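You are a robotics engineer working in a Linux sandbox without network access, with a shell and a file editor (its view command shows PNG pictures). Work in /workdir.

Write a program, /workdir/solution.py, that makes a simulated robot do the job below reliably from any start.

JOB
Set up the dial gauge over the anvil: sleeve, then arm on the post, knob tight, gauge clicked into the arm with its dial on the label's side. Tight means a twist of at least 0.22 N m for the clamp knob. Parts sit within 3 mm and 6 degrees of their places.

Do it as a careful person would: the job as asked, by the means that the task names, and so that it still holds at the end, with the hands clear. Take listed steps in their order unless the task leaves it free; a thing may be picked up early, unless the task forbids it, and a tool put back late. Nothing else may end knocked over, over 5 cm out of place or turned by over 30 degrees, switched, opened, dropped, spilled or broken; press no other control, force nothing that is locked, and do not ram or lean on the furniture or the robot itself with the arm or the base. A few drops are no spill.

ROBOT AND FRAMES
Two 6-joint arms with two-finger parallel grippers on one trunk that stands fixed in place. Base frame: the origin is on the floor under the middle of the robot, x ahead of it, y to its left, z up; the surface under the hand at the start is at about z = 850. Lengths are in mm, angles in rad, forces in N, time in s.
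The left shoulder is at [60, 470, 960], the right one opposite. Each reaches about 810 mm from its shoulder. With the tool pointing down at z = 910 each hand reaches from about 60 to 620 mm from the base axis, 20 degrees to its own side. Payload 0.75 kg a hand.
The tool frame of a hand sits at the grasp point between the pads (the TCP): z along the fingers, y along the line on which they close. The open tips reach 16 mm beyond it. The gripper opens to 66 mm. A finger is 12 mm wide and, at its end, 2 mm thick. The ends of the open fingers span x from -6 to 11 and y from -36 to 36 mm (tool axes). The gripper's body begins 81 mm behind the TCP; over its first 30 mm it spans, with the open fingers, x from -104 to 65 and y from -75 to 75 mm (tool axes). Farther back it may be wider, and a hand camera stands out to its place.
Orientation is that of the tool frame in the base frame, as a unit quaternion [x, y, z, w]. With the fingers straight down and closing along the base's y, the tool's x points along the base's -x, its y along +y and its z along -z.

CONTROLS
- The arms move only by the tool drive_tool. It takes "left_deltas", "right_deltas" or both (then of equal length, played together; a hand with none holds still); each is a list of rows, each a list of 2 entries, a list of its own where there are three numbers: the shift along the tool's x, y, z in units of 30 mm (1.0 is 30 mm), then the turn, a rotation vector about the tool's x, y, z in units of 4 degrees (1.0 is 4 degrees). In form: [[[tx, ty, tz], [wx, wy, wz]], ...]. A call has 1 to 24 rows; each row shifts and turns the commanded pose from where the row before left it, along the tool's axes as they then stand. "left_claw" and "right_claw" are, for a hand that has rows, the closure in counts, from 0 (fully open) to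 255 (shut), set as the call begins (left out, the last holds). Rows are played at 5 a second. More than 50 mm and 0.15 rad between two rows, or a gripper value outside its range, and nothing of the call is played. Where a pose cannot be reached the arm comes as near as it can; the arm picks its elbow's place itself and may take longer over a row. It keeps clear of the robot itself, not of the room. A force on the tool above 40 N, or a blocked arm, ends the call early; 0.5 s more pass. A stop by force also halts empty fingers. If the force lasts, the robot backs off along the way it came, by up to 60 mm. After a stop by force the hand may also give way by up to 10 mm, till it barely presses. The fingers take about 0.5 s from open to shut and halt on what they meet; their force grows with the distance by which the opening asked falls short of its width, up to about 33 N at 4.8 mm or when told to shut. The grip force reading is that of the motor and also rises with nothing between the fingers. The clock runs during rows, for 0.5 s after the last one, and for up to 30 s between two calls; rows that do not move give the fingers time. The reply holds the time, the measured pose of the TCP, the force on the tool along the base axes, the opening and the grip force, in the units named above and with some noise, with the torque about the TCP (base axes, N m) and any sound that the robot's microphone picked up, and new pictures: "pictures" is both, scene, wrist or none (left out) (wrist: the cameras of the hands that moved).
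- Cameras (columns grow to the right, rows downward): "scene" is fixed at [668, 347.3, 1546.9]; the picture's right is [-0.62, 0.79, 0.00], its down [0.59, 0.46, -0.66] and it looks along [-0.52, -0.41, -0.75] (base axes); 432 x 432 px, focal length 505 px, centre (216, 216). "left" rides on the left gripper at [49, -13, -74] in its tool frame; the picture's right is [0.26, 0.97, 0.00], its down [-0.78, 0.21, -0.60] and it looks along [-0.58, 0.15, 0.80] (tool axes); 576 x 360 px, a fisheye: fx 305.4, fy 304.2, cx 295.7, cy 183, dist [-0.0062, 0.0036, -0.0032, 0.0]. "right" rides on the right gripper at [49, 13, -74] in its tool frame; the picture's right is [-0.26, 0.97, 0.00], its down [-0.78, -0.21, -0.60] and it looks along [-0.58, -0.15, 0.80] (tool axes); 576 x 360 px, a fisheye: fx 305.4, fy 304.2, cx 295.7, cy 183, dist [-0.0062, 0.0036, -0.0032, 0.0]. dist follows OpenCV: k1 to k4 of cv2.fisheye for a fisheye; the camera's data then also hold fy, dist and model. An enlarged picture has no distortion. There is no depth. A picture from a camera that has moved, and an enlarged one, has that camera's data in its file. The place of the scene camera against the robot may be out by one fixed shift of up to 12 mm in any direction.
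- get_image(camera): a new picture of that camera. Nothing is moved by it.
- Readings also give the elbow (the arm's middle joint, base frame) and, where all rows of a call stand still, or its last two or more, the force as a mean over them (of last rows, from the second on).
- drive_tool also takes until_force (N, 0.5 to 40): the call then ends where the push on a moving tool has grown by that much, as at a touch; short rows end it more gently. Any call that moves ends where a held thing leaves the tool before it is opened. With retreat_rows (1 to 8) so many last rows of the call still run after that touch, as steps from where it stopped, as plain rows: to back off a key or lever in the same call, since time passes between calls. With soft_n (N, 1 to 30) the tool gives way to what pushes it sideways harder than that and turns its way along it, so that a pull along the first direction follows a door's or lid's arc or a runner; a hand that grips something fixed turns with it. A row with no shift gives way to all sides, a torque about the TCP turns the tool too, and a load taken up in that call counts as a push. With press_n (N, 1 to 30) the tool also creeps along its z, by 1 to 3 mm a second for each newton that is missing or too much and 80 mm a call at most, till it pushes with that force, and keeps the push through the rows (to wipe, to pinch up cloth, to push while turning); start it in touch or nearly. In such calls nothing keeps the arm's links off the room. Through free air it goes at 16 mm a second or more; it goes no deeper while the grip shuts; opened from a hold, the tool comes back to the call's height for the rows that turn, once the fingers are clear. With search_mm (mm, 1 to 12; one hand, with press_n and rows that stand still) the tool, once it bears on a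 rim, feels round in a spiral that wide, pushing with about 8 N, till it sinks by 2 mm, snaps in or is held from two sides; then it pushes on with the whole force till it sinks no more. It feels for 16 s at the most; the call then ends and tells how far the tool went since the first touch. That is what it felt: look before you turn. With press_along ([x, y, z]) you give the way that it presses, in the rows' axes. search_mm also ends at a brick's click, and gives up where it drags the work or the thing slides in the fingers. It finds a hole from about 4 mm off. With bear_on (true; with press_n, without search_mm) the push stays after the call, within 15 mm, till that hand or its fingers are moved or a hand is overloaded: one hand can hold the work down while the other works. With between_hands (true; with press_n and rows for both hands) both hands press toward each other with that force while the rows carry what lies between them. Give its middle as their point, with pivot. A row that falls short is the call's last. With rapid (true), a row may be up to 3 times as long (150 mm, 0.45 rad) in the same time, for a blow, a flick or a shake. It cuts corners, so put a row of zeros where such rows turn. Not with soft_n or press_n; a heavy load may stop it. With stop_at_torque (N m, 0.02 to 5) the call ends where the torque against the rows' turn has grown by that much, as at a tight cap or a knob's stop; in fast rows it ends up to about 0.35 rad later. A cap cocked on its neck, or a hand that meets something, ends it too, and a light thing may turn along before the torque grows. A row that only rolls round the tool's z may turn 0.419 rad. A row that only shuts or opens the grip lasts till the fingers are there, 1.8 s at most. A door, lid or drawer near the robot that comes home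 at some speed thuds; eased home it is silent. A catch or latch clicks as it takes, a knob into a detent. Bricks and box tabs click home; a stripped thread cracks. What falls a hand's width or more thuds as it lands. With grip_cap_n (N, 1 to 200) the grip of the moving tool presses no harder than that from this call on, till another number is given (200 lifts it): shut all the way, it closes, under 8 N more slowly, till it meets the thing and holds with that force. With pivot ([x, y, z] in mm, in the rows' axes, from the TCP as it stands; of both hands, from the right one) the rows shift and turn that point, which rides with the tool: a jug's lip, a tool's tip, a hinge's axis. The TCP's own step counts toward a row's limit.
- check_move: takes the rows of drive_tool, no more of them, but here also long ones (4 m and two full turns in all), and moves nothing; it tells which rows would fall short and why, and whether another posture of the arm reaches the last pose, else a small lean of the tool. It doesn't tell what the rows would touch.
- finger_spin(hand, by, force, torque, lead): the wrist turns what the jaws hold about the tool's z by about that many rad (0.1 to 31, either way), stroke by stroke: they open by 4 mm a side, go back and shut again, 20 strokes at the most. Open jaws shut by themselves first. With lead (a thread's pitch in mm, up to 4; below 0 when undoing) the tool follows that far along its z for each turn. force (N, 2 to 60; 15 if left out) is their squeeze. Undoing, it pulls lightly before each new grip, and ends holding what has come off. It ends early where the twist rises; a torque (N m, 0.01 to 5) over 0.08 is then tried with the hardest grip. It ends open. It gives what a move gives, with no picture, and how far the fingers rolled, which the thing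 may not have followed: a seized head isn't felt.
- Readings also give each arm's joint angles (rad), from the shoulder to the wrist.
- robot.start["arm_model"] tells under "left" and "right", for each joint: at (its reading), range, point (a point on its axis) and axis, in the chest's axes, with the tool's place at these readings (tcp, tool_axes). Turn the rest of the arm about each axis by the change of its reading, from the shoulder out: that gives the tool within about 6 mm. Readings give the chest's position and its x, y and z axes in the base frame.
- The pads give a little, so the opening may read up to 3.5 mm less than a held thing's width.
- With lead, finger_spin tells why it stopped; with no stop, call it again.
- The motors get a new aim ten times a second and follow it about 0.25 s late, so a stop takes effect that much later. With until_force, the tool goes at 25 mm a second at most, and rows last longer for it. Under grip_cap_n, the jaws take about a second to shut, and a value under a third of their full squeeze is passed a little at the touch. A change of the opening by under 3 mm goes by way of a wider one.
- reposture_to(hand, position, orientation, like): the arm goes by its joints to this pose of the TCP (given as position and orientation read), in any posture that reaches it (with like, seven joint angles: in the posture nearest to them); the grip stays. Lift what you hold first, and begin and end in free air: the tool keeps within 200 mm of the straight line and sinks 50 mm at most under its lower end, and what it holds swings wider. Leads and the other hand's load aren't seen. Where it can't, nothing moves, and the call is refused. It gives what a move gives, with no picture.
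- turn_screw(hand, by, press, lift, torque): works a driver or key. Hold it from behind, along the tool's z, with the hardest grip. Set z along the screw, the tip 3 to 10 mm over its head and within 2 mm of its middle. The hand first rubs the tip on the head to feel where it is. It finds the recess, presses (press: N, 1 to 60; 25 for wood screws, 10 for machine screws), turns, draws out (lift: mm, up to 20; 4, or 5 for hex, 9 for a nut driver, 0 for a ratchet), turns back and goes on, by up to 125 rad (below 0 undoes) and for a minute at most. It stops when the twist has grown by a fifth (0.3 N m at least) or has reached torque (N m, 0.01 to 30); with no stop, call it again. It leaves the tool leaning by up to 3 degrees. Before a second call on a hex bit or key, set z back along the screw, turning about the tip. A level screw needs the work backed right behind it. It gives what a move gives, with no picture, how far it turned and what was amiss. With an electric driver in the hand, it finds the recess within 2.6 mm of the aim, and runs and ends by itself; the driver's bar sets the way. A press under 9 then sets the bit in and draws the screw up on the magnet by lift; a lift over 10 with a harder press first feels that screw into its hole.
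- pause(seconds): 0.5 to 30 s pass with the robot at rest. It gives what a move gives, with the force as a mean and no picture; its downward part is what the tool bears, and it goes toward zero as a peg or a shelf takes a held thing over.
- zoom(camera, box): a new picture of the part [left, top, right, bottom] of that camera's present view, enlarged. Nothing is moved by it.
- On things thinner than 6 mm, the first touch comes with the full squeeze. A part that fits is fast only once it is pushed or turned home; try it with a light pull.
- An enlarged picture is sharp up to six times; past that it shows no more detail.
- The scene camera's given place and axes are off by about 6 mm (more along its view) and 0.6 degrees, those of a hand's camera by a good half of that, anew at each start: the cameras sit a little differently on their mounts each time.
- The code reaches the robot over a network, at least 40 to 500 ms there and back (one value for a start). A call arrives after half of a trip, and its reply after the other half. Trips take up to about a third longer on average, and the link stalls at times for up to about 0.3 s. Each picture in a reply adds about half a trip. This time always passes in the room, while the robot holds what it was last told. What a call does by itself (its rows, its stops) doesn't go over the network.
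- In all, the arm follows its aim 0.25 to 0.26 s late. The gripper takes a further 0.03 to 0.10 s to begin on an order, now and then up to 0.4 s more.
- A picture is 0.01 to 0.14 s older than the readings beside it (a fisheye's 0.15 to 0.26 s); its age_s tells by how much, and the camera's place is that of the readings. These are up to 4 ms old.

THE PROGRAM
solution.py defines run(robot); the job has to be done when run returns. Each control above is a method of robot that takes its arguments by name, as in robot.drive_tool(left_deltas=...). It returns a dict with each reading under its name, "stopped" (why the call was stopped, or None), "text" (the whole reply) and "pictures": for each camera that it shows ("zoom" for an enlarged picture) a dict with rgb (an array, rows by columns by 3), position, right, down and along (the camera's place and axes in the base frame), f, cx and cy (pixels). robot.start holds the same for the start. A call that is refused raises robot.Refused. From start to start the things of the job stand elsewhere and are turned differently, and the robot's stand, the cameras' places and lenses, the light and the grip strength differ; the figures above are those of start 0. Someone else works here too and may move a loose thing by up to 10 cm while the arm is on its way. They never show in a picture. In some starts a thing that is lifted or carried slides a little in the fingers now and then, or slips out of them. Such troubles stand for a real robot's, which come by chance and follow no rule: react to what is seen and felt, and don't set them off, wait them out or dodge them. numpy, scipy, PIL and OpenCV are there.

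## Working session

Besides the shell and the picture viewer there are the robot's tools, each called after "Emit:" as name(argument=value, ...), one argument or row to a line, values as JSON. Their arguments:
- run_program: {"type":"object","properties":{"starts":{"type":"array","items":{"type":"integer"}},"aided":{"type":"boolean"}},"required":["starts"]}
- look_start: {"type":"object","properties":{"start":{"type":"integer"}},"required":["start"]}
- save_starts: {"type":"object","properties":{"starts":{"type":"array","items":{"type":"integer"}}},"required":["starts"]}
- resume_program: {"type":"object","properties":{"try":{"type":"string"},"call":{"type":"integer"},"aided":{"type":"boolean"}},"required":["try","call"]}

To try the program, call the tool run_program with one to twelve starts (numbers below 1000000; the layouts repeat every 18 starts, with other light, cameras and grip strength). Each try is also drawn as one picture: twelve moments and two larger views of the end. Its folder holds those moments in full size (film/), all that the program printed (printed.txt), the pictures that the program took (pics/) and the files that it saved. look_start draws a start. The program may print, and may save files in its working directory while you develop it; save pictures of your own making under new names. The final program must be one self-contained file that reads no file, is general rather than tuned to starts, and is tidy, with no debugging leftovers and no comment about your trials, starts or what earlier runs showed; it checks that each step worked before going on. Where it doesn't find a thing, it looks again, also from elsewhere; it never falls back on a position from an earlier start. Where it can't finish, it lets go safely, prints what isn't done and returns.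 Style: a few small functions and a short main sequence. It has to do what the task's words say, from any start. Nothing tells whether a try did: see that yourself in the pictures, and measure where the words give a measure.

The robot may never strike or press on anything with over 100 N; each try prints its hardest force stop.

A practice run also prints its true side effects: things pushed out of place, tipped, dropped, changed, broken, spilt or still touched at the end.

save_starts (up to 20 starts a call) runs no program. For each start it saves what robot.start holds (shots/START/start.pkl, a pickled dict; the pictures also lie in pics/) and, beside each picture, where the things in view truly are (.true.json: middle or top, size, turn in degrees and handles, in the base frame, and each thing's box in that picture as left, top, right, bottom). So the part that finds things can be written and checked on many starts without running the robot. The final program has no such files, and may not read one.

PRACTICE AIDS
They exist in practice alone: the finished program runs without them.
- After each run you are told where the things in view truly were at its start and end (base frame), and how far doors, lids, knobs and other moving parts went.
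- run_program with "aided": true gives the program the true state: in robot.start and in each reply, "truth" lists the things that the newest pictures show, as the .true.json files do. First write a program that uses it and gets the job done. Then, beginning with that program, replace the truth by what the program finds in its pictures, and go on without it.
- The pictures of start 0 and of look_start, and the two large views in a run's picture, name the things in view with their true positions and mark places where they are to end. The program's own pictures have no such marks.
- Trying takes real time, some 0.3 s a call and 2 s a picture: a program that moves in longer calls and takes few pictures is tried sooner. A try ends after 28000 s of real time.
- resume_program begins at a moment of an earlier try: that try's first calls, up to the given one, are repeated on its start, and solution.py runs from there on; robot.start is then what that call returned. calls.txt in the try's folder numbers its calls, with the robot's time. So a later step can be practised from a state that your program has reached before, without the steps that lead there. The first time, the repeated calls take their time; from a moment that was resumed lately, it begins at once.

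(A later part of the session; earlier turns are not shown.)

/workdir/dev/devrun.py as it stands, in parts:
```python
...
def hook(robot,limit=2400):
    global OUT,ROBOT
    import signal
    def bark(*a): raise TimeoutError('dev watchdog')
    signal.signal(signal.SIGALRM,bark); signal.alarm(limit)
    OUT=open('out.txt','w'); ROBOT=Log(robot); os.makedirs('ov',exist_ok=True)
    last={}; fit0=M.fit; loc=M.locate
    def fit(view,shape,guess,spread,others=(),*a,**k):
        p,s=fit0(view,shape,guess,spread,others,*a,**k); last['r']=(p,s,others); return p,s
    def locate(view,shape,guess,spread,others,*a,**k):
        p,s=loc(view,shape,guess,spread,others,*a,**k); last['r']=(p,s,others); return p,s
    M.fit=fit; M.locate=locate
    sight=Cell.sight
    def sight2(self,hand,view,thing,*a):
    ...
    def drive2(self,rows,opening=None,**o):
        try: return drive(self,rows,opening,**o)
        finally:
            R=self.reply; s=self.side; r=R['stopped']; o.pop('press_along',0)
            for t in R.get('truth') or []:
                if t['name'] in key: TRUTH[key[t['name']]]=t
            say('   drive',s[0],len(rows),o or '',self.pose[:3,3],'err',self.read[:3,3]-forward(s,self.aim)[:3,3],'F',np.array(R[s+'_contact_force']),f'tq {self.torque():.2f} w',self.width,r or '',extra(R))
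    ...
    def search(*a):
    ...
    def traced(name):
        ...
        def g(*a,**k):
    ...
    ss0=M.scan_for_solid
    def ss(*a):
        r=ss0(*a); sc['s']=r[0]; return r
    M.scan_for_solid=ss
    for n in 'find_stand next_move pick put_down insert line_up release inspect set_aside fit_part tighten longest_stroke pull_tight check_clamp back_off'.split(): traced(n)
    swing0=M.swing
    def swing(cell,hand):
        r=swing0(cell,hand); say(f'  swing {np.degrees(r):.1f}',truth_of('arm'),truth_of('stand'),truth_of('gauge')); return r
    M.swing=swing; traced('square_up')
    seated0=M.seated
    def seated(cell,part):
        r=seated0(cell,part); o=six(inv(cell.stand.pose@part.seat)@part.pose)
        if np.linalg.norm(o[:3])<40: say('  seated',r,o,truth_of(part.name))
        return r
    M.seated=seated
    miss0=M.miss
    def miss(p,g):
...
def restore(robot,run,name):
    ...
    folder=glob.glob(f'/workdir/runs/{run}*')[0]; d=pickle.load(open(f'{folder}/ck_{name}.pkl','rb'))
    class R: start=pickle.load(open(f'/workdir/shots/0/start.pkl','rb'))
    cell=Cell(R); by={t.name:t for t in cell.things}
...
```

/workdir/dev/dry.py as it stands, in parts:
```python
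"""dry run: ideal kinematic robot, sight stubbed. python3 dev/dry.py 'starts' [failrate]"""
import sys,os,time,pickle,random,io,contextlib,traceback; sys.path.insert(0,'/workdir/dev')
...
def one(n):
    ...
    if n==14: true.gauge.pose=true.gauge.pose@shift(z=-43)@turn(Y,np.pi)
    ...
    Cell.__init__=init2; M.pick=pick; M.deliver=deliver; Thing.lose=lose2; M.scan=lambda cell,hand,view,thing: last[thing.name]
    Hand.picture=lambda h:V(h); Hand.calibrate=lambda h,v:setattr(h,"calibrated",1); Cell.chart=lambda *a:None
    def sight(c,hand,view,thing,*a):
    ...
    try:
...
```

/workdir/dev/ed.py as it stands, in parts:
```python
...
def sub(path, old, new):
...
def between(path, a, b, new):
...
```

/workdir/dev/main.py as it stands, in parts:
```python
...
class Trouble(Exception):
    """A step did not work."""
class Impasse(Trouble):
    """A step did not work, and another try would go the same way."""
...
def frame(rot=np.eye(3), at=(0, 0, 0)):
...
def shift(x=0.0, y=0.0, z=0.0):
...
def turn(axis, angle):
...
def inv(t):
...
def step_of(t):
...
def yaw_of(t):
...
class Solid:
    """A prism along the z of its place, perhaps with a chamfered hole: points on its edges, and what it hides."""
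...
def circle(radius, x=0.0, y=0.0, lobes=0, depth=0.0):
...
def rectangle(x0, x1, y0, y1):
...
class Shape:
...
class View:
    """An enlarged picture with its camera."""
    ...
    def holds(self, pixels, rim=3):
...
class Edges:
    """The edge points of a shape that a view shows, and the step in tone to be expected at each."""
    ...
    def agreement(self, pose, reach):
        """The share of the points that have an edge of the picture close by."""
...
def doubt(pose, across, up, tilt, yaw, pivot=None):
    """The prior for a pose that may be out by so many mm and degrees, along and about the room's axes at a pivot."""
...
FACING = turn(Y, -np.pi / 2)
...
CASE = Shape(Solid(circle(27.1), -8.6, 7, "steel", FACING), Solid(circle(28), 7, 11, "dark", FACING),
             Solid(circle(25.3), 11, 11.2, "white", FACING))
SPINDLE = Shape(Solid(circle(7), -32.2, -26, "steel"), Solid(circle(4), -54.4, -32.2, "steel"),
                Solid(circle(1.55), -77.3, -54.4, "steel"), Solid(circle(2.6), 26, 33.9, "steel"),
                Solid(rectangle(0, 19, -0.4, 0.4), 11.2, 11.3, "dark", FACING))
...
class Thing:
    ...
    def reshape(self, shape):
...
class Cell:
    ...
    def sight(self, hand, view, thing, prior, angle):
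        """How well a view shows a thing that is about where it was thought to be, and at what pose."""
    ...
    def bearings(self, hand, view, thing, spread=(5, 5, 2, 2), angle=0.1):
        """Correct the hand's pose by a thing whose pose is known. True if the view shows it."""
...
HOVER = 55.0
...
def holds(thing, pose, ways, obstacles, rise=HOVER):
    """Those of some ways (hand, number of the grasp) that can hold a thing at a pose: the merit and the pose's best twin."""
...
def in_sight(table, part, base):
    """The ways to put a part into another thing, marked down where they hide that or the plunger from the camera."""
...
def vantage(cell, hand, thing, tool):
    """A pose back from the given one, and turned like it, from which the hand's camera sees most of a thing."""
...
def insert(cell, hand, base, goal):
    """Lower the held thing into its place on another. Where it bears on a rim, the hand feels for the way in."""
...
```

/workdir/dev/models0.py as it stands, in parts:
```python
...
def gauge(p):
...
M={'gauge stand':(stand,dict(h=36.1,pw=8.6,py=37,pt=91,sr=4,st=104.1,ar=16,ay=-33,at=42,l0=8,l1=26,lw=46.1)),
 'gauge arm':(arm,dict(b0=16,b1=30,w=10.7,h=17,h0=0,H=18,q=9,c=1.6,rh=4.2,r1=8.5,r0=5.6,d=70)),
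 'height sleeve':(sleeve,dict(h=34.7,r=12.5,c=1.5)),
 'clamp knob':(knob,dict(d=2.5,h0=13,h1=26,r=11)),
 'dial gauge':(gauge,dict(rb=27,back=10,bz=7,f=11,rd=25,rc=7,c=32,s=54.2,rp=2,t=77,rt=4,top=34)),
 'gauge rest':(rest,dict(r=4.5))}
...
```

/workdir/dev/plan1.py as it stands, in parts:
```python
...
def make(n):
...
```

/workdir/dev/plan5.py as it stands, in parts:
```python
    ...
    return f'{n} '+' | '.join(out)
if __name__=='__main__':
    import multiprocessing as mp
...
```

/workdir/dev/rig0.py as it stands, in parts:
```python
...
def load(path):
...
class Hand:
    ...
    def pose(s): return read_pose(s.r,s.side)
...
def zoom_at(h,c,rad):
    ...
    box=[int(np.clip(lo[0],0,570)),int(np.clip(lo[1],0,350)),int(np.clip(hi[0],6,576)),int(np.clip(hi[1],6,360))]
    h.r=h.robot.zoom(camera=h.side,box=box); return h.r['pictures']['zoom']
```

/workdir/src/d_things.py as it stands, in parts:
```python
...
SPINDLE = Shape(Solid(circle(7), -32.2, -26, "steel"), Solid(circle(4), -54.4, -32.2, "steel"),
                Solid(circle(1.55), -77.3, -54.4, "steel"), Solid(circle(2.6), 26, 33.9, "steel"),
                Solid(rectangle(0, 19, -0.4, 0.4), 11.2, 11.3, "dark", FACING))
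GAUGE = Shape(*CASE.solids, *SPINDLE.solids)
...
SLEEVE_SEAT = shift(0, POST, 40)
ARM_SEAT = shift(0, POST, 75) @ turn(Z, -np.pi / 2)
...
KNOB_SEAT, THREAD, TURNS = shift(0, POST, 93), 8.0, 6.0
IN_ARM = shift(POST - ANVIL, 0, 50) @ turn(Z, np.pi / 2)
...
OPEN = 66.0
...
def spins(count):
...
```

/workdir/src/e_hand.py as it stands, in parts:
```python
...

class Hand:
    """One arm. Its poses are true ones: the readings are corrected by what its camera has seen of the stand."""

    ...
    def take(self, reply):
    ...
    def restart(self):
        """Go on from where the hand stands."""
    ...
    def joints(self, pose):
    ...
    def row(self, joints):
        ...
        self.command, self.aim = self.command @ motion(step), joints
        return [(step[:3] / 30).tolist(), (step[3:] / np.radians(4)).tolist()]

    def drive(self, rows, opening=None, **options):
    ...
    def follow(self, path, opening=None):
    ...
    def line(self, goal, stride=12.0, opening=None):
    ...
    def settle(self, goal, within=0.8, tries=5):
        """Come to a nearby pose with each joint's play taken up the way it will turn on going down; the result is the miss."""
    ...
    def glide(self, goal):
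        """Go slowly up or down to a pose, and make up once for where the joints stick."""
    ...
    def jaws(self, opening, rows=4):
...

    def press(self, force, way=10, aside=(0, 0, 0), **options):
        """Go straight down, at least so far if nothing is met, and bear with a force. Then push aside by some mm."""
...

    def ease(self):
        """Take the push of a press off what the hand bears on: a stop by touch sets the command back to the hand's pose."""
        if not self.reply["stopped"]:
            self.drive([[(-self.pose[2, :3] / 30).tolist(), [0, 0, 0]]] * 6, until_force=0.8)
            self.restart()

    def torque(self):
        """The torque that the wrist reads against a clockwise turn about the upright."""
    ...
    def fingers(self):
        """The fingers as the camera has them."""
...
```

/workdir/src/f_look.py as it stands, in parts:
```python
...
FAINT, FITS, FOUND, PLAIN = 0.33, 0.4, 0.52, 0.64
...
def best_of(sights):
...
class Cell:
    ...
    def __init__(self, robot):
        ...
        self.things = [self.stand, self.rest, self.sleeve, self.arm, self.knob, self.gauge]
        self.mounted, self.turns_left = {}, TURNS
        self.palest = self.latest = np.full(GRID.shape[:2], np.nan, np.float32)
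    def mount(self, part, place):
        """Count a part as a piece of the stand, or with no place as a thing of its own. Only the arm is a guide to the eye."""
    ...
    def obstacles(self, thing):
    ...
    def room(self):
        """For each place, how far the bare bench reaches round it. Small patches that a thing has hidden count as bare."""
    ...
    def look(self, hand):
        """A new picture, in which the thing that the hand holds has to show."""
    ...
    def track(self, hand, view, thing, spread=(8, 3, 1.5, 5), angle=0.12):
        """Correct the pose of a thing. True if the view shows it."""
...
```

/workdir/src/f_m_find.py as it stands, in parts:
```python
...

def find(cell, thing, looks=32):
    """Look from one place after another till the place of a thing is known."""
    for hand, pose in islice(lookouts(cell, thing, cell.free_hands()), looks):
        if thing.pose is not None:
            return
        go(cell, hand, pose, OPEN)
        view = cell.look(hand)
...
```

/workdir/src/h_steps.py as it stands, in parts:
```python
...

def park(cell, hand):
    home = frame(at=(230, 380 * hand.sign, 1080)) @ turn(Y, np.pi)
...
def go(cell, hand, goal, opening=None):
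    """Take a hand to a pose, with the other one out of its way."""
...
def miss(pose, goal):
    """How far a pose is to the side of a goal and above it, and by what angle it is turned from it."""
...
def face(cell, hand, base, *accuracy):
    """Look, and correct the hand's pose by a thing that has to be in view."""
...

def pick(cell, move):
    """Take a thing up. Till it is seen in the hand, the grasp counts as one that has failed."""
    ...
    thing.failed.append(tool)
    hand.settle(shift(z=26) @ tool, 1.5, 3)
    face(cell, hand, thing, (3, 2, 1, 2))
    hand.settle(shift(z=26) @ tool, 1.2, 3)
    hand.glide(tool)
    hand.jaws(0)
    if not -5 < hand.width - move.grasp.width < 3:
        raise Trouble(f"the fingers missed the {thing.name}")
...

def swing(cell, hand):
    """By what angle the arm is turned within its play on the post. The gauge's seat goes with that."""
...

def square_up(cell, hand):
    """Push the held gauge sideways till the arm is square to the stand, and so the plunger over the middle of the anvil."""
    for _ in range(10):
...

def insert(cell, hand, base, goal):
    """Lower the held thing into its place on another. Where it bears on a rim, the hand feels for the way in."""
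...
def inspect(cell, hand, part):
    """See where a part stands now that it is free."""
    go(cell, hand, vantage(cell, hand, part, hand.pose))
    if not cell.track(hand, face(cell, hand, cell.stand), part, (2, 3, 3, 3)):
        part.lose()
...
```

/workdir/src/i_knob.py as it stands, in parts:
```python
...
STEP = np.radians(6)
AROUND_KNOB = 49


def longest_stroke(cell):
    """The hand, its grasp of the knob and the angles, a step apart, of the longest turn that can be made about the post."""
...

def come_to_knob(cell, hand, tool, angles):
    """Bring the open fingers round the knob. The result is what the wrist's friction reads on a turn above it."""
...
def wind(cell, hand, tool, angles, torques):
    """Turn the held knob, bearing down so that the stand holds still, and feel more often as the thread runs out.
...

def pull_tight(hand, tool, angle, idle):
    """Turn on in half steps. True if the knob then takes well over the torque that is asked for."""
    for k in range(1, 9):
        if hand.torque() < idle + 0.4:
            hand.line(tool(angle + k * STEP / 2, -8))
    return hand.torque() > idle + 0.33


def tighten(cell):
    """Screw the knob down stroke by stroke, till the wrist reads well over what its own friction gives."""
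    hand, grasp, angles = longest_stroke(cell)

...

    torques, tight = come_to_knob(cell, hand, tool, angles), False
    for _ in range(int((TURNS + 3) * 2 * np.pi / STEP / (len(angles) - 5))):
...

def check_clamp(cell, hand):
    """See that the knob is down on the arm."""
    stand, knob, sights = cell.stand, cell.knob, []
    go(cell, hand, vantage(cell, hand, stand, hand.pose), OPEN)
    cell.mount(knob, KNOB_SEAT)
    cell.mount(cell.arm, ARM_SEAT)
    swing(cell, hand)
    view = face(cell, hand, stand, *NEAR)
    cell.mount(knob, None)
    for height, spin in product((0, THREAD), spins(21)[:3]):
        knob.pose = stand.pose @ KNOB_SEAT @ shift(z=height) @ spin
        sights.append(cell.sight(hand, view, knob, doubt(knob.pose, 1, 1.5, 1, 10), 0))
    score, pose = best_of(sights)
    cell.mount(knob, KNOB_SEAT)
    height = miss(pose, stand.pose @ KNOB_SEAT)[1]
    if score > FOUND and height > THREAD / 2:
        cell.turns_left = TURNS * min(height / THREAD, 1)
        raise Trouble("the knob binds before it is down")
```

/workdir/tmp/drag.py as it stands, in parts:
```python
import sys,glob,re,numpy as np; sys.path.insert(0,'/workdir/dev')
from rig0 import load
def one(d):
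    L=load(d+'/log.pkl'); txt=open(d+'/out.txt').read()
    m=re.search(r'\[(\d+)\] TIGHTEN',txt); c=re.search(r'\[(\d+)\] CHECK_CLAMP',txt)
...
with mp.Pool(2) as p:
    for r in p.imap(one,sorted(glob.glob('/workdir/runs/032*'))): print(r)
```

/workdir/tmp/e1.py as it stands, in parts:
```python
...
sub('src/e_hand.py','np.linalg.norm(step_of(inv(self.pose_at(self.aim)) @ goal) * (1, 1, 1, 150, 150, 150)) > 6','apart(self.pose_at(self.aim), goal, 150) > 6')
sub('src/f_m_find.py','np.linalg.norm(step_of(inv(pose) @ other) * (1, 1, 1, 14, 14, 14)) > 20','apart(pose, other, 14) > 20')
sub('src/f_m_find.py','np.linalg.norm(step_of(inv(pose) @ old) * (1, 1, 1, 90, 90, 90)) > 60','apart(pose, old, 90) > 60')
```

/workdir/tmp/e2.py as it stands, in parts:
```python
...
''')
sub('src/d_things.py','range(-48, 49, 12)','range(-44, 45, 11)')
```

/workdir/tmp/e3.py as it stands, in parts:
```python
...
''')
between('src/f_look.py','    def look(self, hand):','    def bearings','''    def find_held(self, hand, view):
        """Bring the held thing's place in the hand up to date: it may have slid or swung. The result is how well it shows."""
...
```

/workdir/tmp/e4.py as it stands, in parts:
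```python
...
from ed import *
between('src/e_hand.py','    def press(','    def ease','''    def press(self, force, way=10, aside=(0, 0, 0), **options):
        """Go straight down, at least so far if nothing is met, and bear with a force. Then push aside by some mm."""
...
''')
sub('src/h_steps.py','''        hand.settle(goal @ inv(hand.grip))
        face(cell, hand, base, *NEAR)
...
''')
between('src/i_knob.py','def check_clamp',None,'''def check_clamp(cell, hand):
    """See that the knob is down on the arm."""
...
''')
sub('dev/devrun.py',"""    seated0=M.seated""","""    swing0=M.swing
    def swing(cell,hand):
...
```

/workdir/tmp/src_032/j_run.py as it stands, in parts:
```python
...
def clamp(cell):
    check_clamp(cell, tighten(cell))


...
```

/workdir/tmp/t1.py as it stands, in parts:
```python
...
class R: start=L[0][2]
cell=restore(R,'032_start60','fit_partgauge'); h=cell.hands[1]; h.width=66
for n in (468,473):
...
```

View /workdir/tmp/a.png

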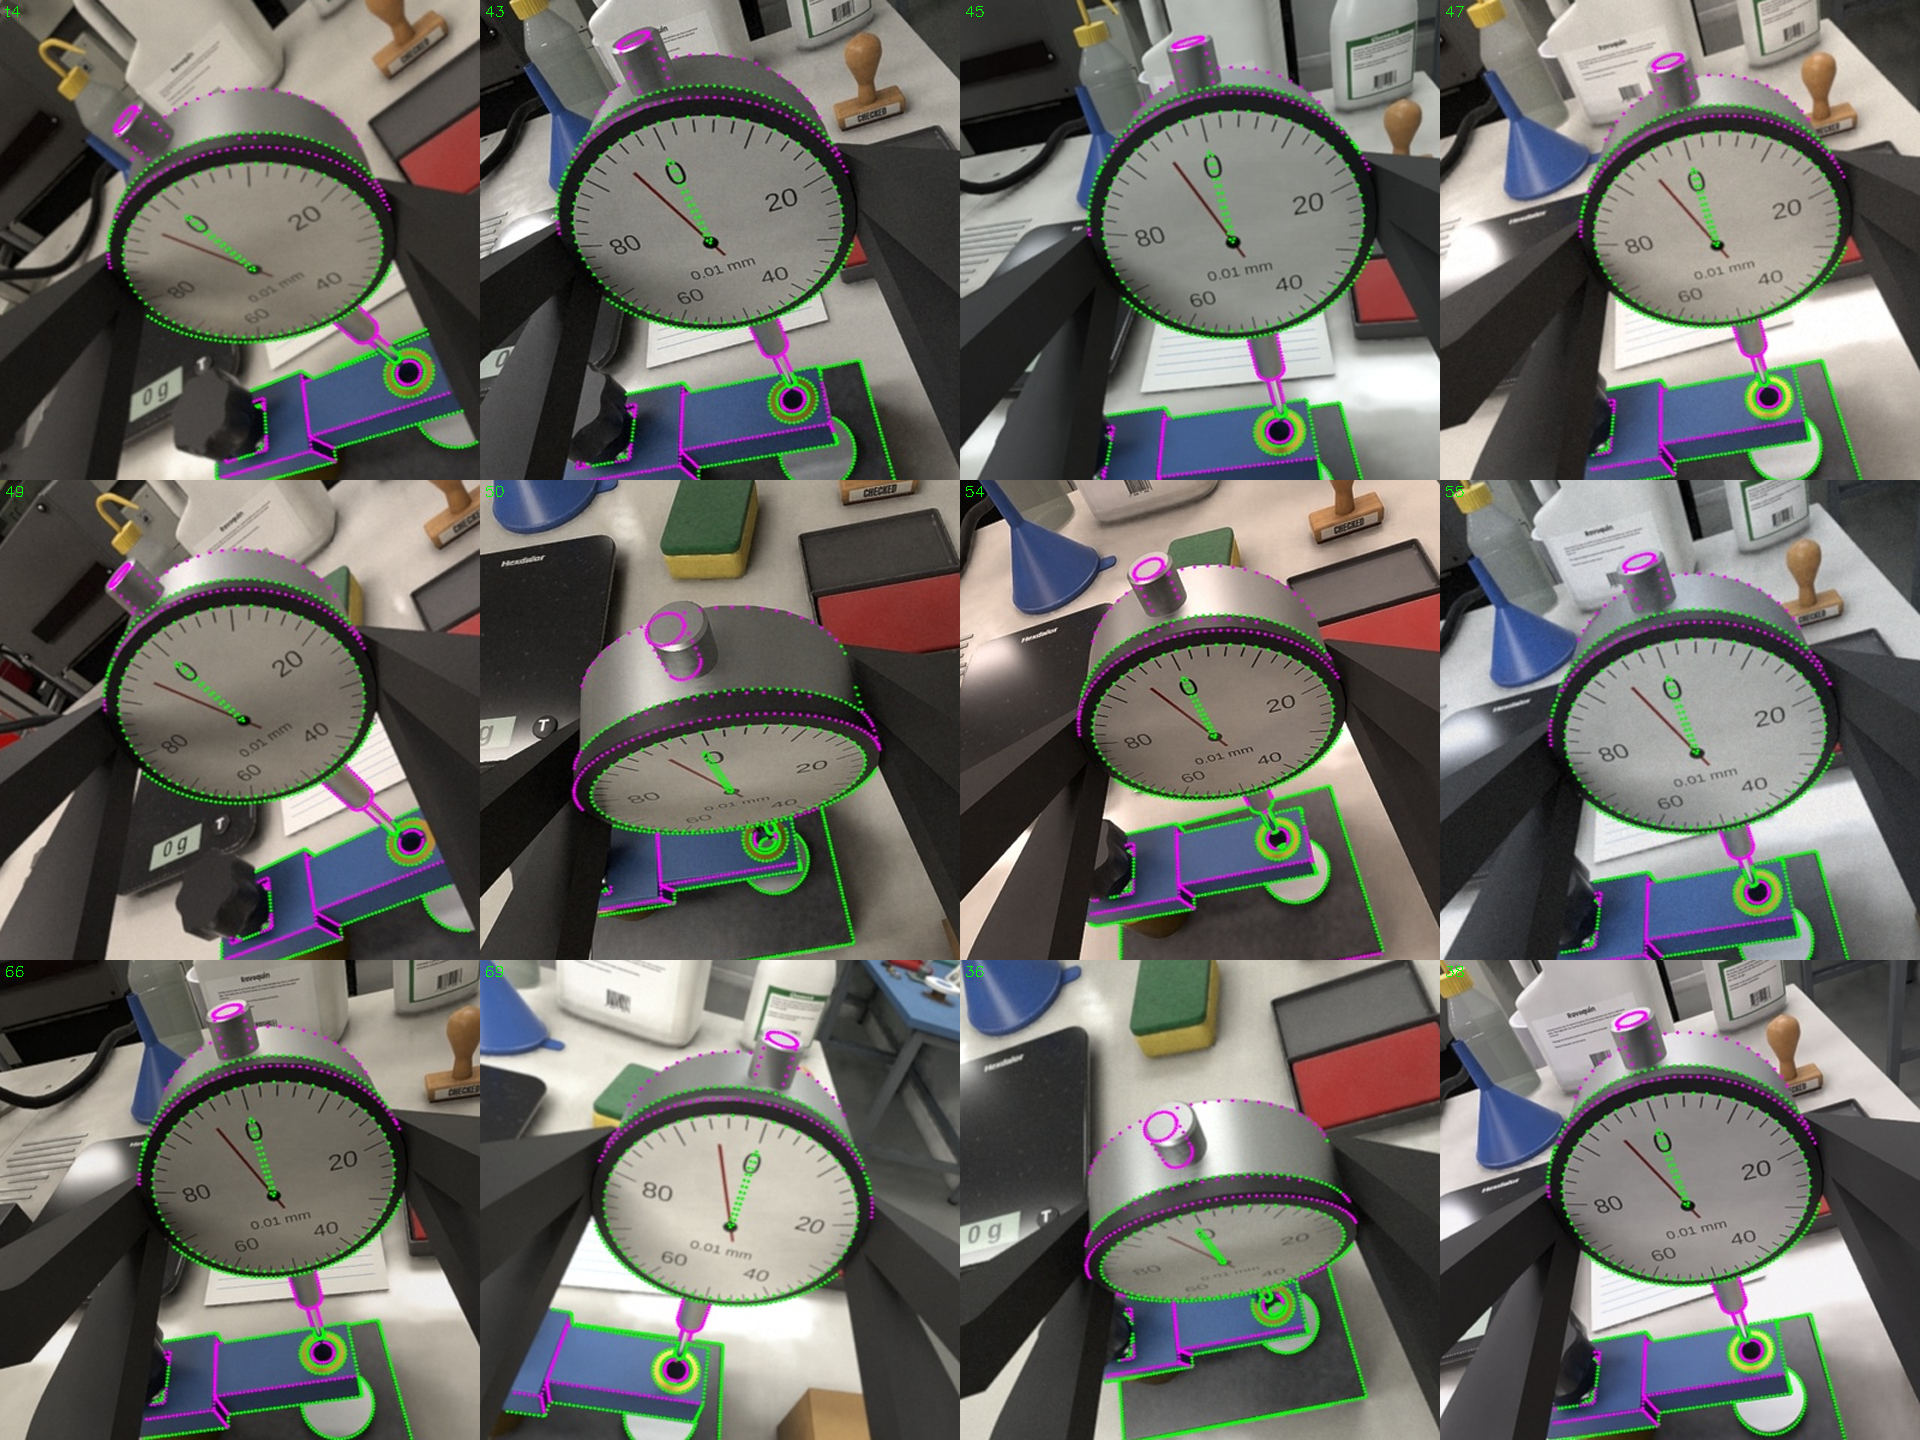

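```bash
cd /workdir; export OMP_NUM_THREADS=1 OPENBLAS_NUM_THREADS=1; cat > tmp/k5.py <<'EOF'
import sys,re,glob; sys.path.insert(0,'/workdir/dev')
from devrun import *
from rig0 import load
class R: start=pickle.load(open('/workdir/shots/0/start.pkl','rb'))
def get(d):
    t=open(d+'/out.txt').read()
    if 'fit_partgauge' not in t or 'LINE_UP' not in t[t.index('fit_partgauge'):]: return None
    t=t[t.rindex('LINE_UP'):]; n=int(re.search(r'\[(\d+)\]   see',t)[1]); side='left' if t[8]=='l' else 'right'
    L=load(d+'/log.pkl'); return d[-11:].strip('/'),side,L[n][2]['pictures']['zoom']
BARE=Shape(*CASE.solids,*SPINDLE.solids[:3])
def one(a):
    run,side,pic=a; cell=restore(R,run,'fit_partgauge'); h=cell.hands[side=='right']; h.width=53
    v=View(pic); h.read=v.pose@inv(h.given_mount); v.pose=h.pose@h.mount; S,G=cell.stand,cell.gauge; G.pose=shift(z=53)@S.pose@G.seat
    for _ in range(2): cell.bearings(h,v,S,(8,8,3,3),.15)
    G.reshape(BARE)
    for _ in range(2): s,G.pose=cell.sight(h,v,G,doubt(G.pose,4,4,3,3),.1)
    P=inv(v.pose)@G.pose; hid=[(CASE,P),h.fingers()]
    def off(sh):
        e=Edges(v,sh,P,hid[1:]); return e.agreement(P,3)
    ang=np.arange(15,35,.5); sc=[off(Shape(Solid(rectangle(2,22,-.3,.3),11.2,11.3,'dark',turn(X,np.radians(-a))@FACING))) for a in ang]
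    caps={(r,z):Edges(v,Shape(Solid(circle(r),27,z,'steel')),P,hid).agreement(P,3) for r in (2.6,3,3.3,3.6,3.9,4.2) for z in (33,33.5,34,34.5)}
    return run,s,ang[np.argmax(sc)],max(sc),caps
if __name__=='__main__':
    import multiprocessing as mp
    with mp.Pool(2) as p:
        D=[d for d in p.map(get,sorted(glob.glob('/workdir/runs/032*'))) if d]; pickle.dump(D,open('/workdir/tmp/lineup.pkl','wb'))
        r=p.map(one,D)
    for x in r: print(x[0],f'{x[1]:.2f} needle {x[2]} {x[3]:.2f} cap',max(x[4],key=x[4].get),f'{max(x[4].values()):.2f}')
    for k in r[0][4]: print(k,f'{np.mean([x[4][k] for x in r]):.2f}',end='; ')
EOF
time timeout 300 python3 tmp/k5.py
```

```text
032_start4 0.38 needle 15.0 0.00 cap (2.6, 33.5) 0.50
032_start43 0.76 needle 19.0 0.83 cap (4.2, 34) 0.55
032_start45 0.76 needle 19.0 0.84 cap (3.3, 33.5) 0.55
032_start47 0.74 needle 19.0 0.82 cap (4.2, 34) 0.56
032_start49 0.73 needle 19.0 0.79 cap (3, 33.5) 0.64
032_start50 0.75 needle 22.5 0.79 cap (2.6, 34.5) 0.19
032_start54 0.77 needle 18.5 0.82 cap (4.2, 34) 0.72
032_start55 0.73 needle 19.0 0.82 cap (4.2, 34) 0.55
032_start66 0.77 needle 19.0 0.83 cap (4.2, 34) 0.72
032_start69 0.73 needle 19.0 0.83 cap (3.9, 34.5) 0.53
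(2.6, 33) 0.35; (2.6, 33.5) 0.29; (2.6, 34) 0.29; (2.6, 34.5) 0.25; (3, 33) 0.26; (3, 33.5) 0.34; (3, 34) 0.27; (3, 34.5) 0.29; (3.3, 33) 0.19; (3.3, 33.5) 0.38; (3.3, 34) 0.24; (3.3, 34.5) 0.34; (3.6, 33) 0.19; (3.6, 33.5) 0.40; (3.6, 34) 0.29; (3.6, 34.5) 0.38; (3.9, 33) 0.29; (3.9, 33.5) 0.41; (3.9, 34) 0.45; (3.9, 34.5) 0.41; (4.2, 33) 0.30; (4.2, 33.5) 0.34; (4.2, 34) 0.49; (4.2, 34.5) 0.33; 
real	0m10.570s
user	0m15.987s
sys	0m0.636s
```

```bash
cd /workdir; export OMP_NUM_THREADS=1 OPENBLAS_NUM_THREADS=1; cat > tmp/e5.py <<'EOF'
import sys; sys.path.insert(0,'dev')
from ed import *
sub('src/d_things.py','Solid(circle(2.6), 26, 33.9, "steel")','Solid(circle(4.1), 26, 33.9, "steel")')
sub('src/d_things.py','Solid(rectangle(0, 19, -0.4, 0.4), 11.2, 11.3, "dark", FACING))','Solid(rectangle(2, 22, -0.3, 0.3), 11.2, 11.3, "dark", FACING @ turn(Z, np.radians(19))))')
between('src/e_hand.py','    def press(','    def ease','''    def press(self, force, way=10, nudge=np.eye(4), **options):
        """Go straight down, at least so far if nothing is met, and bear with a force. A nudge is a small motion in the room."""
        rows = [row_of(np.zeros(6))] * min(24, int(way / 3) + 5)
        rows[3] = row_of(step_of(inv(self.pose) @ nudge @ self.pose))
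        self.drive(rows, press_n=force, press_along=(-self.pose[2, :3]).tolist(), **options)
        self.restart()

''')
sub('src/e_hand.py','return [(step[:3] / 30).tolist(), (step[3:] / np.radians(4)).tolist()]','return row_of(step)')
sub('src/e_hand.py','[[(-self.pose[2, :3] / 30).tolist(), [0, 0, 0]]] * 6','[row_of(np.r_[-self.pose[2, :3], 0, 0, 0])] * 6')
sub('src/e_hand.py','class Hand:','''def row_of(step):
    return [(step[:3] / 30).tolist(), (step[3:] / np.radians(4)).tolist()]


class Hand:''')
between('src/h_steps.py','def swing(','def insert(','''def swing(cell, hand, view):
    """By what angle a view shows the arm turned within its play on the post. The gauge's seat goes with that."""
    stand, arm = cell.stand, cell.arm
    cell.mount(arm, None)
    arm.pose = stand.pose @ ARM_SEAT
    cell.bearings(hand, view, stand, (3, 3, 2, 3), 0)
    score, pose = cell.sight(hand, view, arm, doubt(arm.pose, 2, 2, 0.5, 4), 0.05)
    angle = yaw_of(inv(stand.pose @ ARM_SEAT) @ pose) if score > FITS else 0.0
    cell.mount(arm, ARM_SEAT @ turn(Z, angle))
    cell.gauge.seat = cell.mounted[arm] @ IN_ARM
    return angle


def centre_gauge(cell, hand):
    """If the gauge has turned the arm on going in, ease it back over the middle of the anvil, too gently to tip the stand."""
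    for _ in range(4):
        angle = swing(cell, hand, face(cell, hand, cell.stand))
        if abs(angle) < SQUARE:
            return
        hand.press(8, nudge=frame(at=-2.5 * np.sign(angle) * cell.stand.pose[:3, 0]))


''')
sub('src/h_steps.py','square_up(cell, hand)\n        if hand','centre_gauge(cell, hand)\n        if hand')
sub('src/h_steps.py','''    go(cell, hand, vantage(cell, hand, part, hand.pose))
''','''    if part is cell.gauge:
        part.pose = cell.stand.pose @ part.seat
    go(cell, hand, vantage(cell, hand, part, hand.pose))
''')
sub('src/h_steps.py','''def park(''','''SQUARE = np.radians(1.2)


def park(''')
between('src/i_knob.py','def pull_tight','def tighten','''def pull_tight(hand, tool, angle, idle):
    """Turn on in small steps, past what the knob's rubbing on the arm can take. The result is the twist that it then bears."""
    twist = hand.torque() - idle
    for k in range(1, 13):
        if twist < FIRM:
            hand.line(tool(angle + k * STEP / 3, -9))
            twist = max(twist, hand.torque() - idle)
    return twist


''')
sub('src/i_knob.py','AROUND_KNOB = 49\n','''AROUND_KNOB = 49
# Twists in N m: one that is safely over what the job asks for, and the one to aim at.
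TIGHT, FIRM = 0.33, 0.56
''')
between('src/i_knob.py','    torques, tight = come','def check_clamp','''    torques, twist = come_to_knob(cell, hand, tool, angles), 0.0
    for _ in range(int((cell.turns_left + 3) * 2 * np.pi / STEP / (len(angles) - 5))):
        hand.settle(tool(angles[0]), 1.0, 3)
        hand.jaws(0)
        if not 27 < hand.width < 36:
            raise Trouble("the fingers missed the knob")
        done, binds = wind(cell, hand, tool, angles[1:-4], torques)
        before, twist = twist, pull_tight(hand, tool, angles[done], np.median(torques)) if binds else 0.0
        hand.jaws(AROUND_KNOB)
        if min(before, twist) > TIGHT or twist >= FIRM and cell.turns_left < 0.4:
            cell.turns_left = 0
            hand.glide(tool(angles[done + 2], HOVER))
            return hand
        hand.follow([hand.joints(tool(angle)) for angle in angles[done + 2 * binds::-1]])
        follow_stand(cell, hand)
    raise Impasse("the knob does not come tight")


''')
sub('src/i_knob.py','def come_to_knob','''def follow_stand(cell, hand):
    """Look, and see how the stand has moved on the bench under the hand's work."""
    view = cell.look(hand)
    if not cell.track(hand, view, cell.stand, (3, 0.3, 0.1, 1.5), 0.05):
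        raise Trouble("the stand is not seen under the hand")
    return view


def come_to_knob''')
between('src/i_knob.py','def check_clamp',None,'''def check_clamp(cell, hand):
    """See that the knob is down on the arm. The result is the angle by which it has dragged the arm round."""
    stand, knob, sights = cell.stand, cell.knob, []
    go(cell, hand, vantage(cell, hand, stand, hand.pose), OPEN)
    cell.mount(cell.arm, ARM_SEAT)
    cell.mount(knob, KNOB_SEAT)
    view = face(cell, hand, stand)
    angle = swing(cell, hand, view)
    cell.mount(knob, None)
    for height, spin in product((0, THREAD), spins(21)[:3]):
        knob.pose = stand.pose @ KNOB_SEAT @ shift(z=height) @ spin
        sights.append(cell.sight(hand, view, knob, doubt(knob.pose, 1, 1.5, 1, 10), 0))
    score, pose = best_of(sights)
    cell.mount(knob, KNOB_SEAT)
    height = miss(pose, stand.pose @ KNOB_SEAT)[1]
    if score > FOUND and height > THREAD / 2:
        cell.turns_left = TURNS * min(height / THREAD, 1)
        raise Trouble("the knob binds before it is down")
    return angle


def square_arm(cell):
    """Twist the clamped arm back to the middle of its play, bearing down so that the stand holds still."""
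    stand, arm, place = cell.stand, cell.arm, cell.mounted[cell.arm]
    cell.mount(arm, None)
    ways = [(hand, k) for hand in cell.hands for k, grasp in enumerate(arm.grasps) if 20 < grasp.tool[0, 3] < 50]
    table = in_sight(holds(arm, stand.pose @ place, ways, cell.obstacles(arm)), arm, stand)
    cell.mount(arm, place)
    if not table:
        return
    hand, k = max(table, key=lambda way: table[way][0])
    tool, opening = table[hand, k][1] @ arm.grasps[k].tool, arm.grasps[k].opening
    go(cell, hand, shift(z=HOVER) @ tool, opening)
    come_down(cell, hand, stand, tool)
    for _ in range(7):
        angle, post = swing(cell, hand, follow_stand(cell, hand)), stand.pose @ ARM_SEAT
        if abs(angle) < SQUARE / 2:
            break
        hand.press(14, nudge=post @ turn(Z, -np.sign(angle) * 0.025) @ inv(post))
    hand.ease()
    hand.jaws(opening)
    hand.glide(shift(z=HOVER) @ hand.pose)
''')
sub('src/h_steps.py','''    hand.settle(shift(z=26) @ tool, 1.5, 3)
    face(cell, hand, thing, (3, 2, 1, 2))
    hand.settle(shift(z=26) @ tool, 1.2, 3)
    hand.glide(tool)
    hand.jaws(0)
''','''    come_down(cell, hand, thing, tool)
''')
sub('src/h_steps.py','def pick(','''def come_down(cell, hand, thing, tool):
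    """Come down to a pose, with a last look at a thing on the way, and shut the fingers."""
    hand.settle(shift(z=26) @ tool, 1.5, 3)
    face(cell, hand, thing, (3, 2, 1, 2))
    hand.settle(shift(z=26) @ tool, 1.2, 3)
    hand.glide(tool)
    hand.jaws(0)


def pick(''')
sub('src/i_knob.py','''    go(cell, hand, shift(z=HOVER) @ tool, opening)
''','''    go(cell, hand, shift(z=HOVER) @ tool, opening)
    face(cell, hand, stand)
''')
sub('src/j_run.py','''    check_clamp(cell, tighten(cell))
''','''    if abs(check_clamp(cell, tighten(cell))) > SQUARE:
        square_arm(cell)
        check_clamp(cell, tighten(cell))
''')
# search budget
sub('src/f_look.py','self.mounted, self.turns_left = {}, TURNS','self.mounted, self.turns_left, self.looks_left = {}, TURNS, 56')
sub('src/f_m_find.py','''        if thing.pose is not None:
            return
        go(''','''        if thing.pose is not None or cell.looks_left == 0:
            return
        cell.looks_left -= 1
        go(''')
sub('src/f_m_find.py','looks=32','looks=20')
sub('dev/devrun.py',"""    def swing(cell,hand):
        r=swing0(cell,hand)""","""    def swing(cell,hand,view):
        r=swing0(cell,hand,view)""")
sub('dev/devrun.py',"traced('square_up')","traced('square_arm'); traced('centre_gauge')")
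sub('dev/devrun.py',"""    import signal
    def bark(*a): raise TimeoutError('dev watchdog')
    signal.signal(signal.SIGALRM,bark); signal.alarm(limit)
""","""    T0=time.time()
""")
sub('dev/devrun.py',"""        try: return drive(self,rows,opening,**o)""","""        if time.time()-T0>limit or os.path.exists('/workdir/STOP'): raise SystemExit('dev watchdog')
        try: return drive(self,rows,opening,**o)""")
sub('dev/dry.py',"Cell.chart=lambda *a:None","Cell.chart=lambda *a:None; M.check_spindle=lambda *a:None; M.swing=lambda c,h,v,s=M.swing:s(c,h,v)-.04*(random.random()<.6)")
EOF
python3 tmp/e5.py; sh build.sh; grep -c "scan . " runs/032*/out.txt | tr '\n' ' '; cat > tmp/sq.py <<'EOF'
import sys; sys.path.insert(0,'/workdir/dev')
from plan3 import *
for n in (0,1,2,3,6,8,9,17):
  for yaw in (0,10):
    cell=make(n); S,A=cell.stand,cell.arm; S.pose=S.pose@turn(Z,np.radians(yaw)); cell.mount(cell.sleeve,SLEEVE_SEAT); cell.mount(cell.knob,KNOB_SEAT); A.pose=None
    ways=[(h,k) for h in cell.hands for k,g in enumerate(A.grasps) if 20<g.tool[0,3]<50]
    T=in_sight(holds(A,S.pose@ARM_SEAT,ways,cell.obstacles(A)),A,S)
    if not T: print(n,'none'); continue
    w=max(T,key=lambda w:T[w][0]); g=A.grasps[w[1]]; print(n,yaw,len(T),w[0].side,round(T[w][0]),g.tool[:3,3],g.tool[:3,2],g.tool[:3,0],g.width,g.opening)
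EOF
python3 tmp/sq.py;  timeout 200 python3 dev/dry.py '[6,9]' 0.0
```

```text
runs/032_start4/out.txt:20 runs/032_start43/out.txt:14 runs/032_start45/out.txt:13 runs/032_start47/out.txt:13 runs/032_start49/out.txt:13 runs/032_start50/out.txt:13 runs/032_start54/out.txt:13 runs/032_start55/out.txt:10 runs/032_start59/out.txt:22 runs/032_start60/out.txt:47 runs/032_start66/out.txt:12 runs/032_start69/out.txt:12 0 0 22 right -14 [48.6  0.0 17.8] [-0.4  0.0 -0.9] [-0.9  0.0  0.4] 22 38
0 10 22 right -14 [48.6  0.0 17.8] [-0.4  0.0 -0.9] [-0.9  0.0  0.4] 22 38
1 0 24 right -11 [45.0  0.0 20.0] [ 0.0  0.0 -1.0] [-1.0  0.0 -0.0] 22 38
1 10 28 right -11 [45.0  0.0 20.0] [ 0.0  0.0 -1.0] [-1.0  0.0 -0.0] 22 38
2 0 24 right -11 [45.0  0.0 20.0] [ 0.0  0.0 -1.0] [-1.0  0.0 -0.0] 22 38
2 10 26 right -11 [45.0  0.0 20.0] [ 0.0  0.0 -1.0] [-1.0  0.0 -0.0] 22 38
3 0 20 right -14 [48.6  0.0 17.8] [-0.4  0.0 -0.9] [-0.9  0.0  0.4] 22 38
3 10 22 right -14 [48.6  0.0 17.8] [-0.4  0.0 -0.9] [-0.9  0.0  0.4] 22 38
6 0 14 left -11 [45.0  0.0 20.0] [ 0.0  0.0 -1.0] [-1.0  0.0 -0.0] 22 38
6 10 14 left -11 [45.0  0.0 20.0] [ 0.0  0.0 -1.0] [-1.0  0.0 -0.0] 22 38
8 0 12 right -14 [48.6  0.0 17.8] [-0.4  0.0 -0.9] [-0.9  0.0  0.4] 22 38
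8 10 12 right -14 [48.6  0.0 17.8] [-0.4  0.0 -0.9] [-0.9  0.0  0.4] 22 38
9 0 10 left -20 [43.4  0.0 20.4] [ 0.2  0.0 -1.0] [-1.0  0.0 -0.2] 22 38
9 10 10 left -18 [43.4  0.0 20.4] [ 0.2  0.0 -1.0] [-1.0  0.0 -0.2] 22 38
17 0 20 right -13 [46.5  0.0 19.3] [-0.2  0.0 -1.0] [-1.0  0.0  0.2] 22 38
17 10 20 right -13 [46.5  0.0 19.3] [-0.2  0.0 -1.0] [-1.0  0.0  0.2] 22 38
6: 338 calls 670s cpu 9 turned 6.26 sleeve on the post. arm on the post. knob on its stud. knob tight. gauge clicked into the arm. 
9: 300 calls 590s cpu 17 turned 6.09 sleeve on the post. arm on the post. knob on its stud. knob tight. gauge clicked into the arm. 
```

```bash
cd /workdir; cat > solution.py <<'EOF'
import sys; sys.path.insert(0,'/workdir/dev')
import devrun, main as M
from main import *
def run(robot):
    R=devrun.hook(robot,420)
    import os
    cell=devrun.restore(R,'032_start'+os.getcwd().split('start')[-1],'fit_partgauge')
    M.square_arm(cell)
    print(M.check_clamp(cell,M.tighten(cell)))
EOF
```

```text
(no output)
```

Emit:
resume_program(
  try="032_start50",
  call=369,
  aided=true,
)

```text
start 50: the program ran to its end; ended at 802 s after 88 calls; force stops 0; side effects: none; picture: runs/035_start50/film.png
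truly, at the start (base frame, mm): height sleeve middle [281.0, -139.0, 867.0], turned -2.0 degrees; gauge arm middle [274.0, -48.0, 859.0], turned -176.0 degrees; clamp knob middle [354.0, 111.0, 863.0], turned 106.0 degrees; dial gauge middle [513.0, -107.0, 860.0], turned -45.0 degrees; gauge rest middle [353.0, -174.0, 876.0], turned -84.0 degrees; gauge stand middle [405.0, -35.0, 902.0], turned -90.0 degrees; parts scale tare button middle [514.0, 95.0, 869.0], slid to -0.0 (shut 0.0, open 2.0); lot card middle [535.0, -15.0, 851.0], turned -86.0 degrees; gap gauge middle [550.0, 298.0, 882.0], turned -82.0 degrees; parts scale middle [600.0, 150.0, 859.0], turned -90.0 degrees; ink pad middle [611.0, -148.0, 858.0], turned -87.0 degrees; granite surface plate middle [550.0, 330.0, 865.0], turned -90.0 degrees; gauge block middle [574.0, 370.0, 884.0], turned -84.0 degrees
truly, at the end (base frame, mm): height sleeve middle [401.0, 11.0, 907.0], turned 157.0 degrees; gauge arm middle [404.0, -21.0, 934.0], turned -84.0 degrees; clamp knob middle [401.0, 12.0, 956.0], turned -73.0 degrees; dial gauge middle [513.0, -107.0, 860.0], turned -45.0 degrees; gauge stand middle [406.0, -26.0, 902.0], turned -83.0 degrees; gauge rest middle [353.0, -174.0, 876.0], turned -84.0 degrees; parts scale tare button middle [514.0, 95.0, 869.0], slid to -0.0 (shut 0.0, open 2.0); lot card middle [535.0, -15.0, 851.0], turned -86.0 degrees; parts scale middle [600.0, 150.0, 859.0], turned -90.0 degrees; ink pad middle [611.0, -148.0, 858.0], turned -87.0 degrees; gap gauge middle [550.0, 298.0, 882.0], turned -82.0 degrees; sponge middle [700.0, -20.0, 866.0]; granite surface plate middle [550.0, 330.0, 865.0], turned -90.0 degrees; gauge block middle [520.0, 370.0, 884.0],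 turned -90.0 degrees
truly, parts that move: parts scale tare button slides from 0 (shut) to 2 (open) mm: -0 at the start, -0 to -0 on the way, -0 at the end
-0.03276363357508823
```

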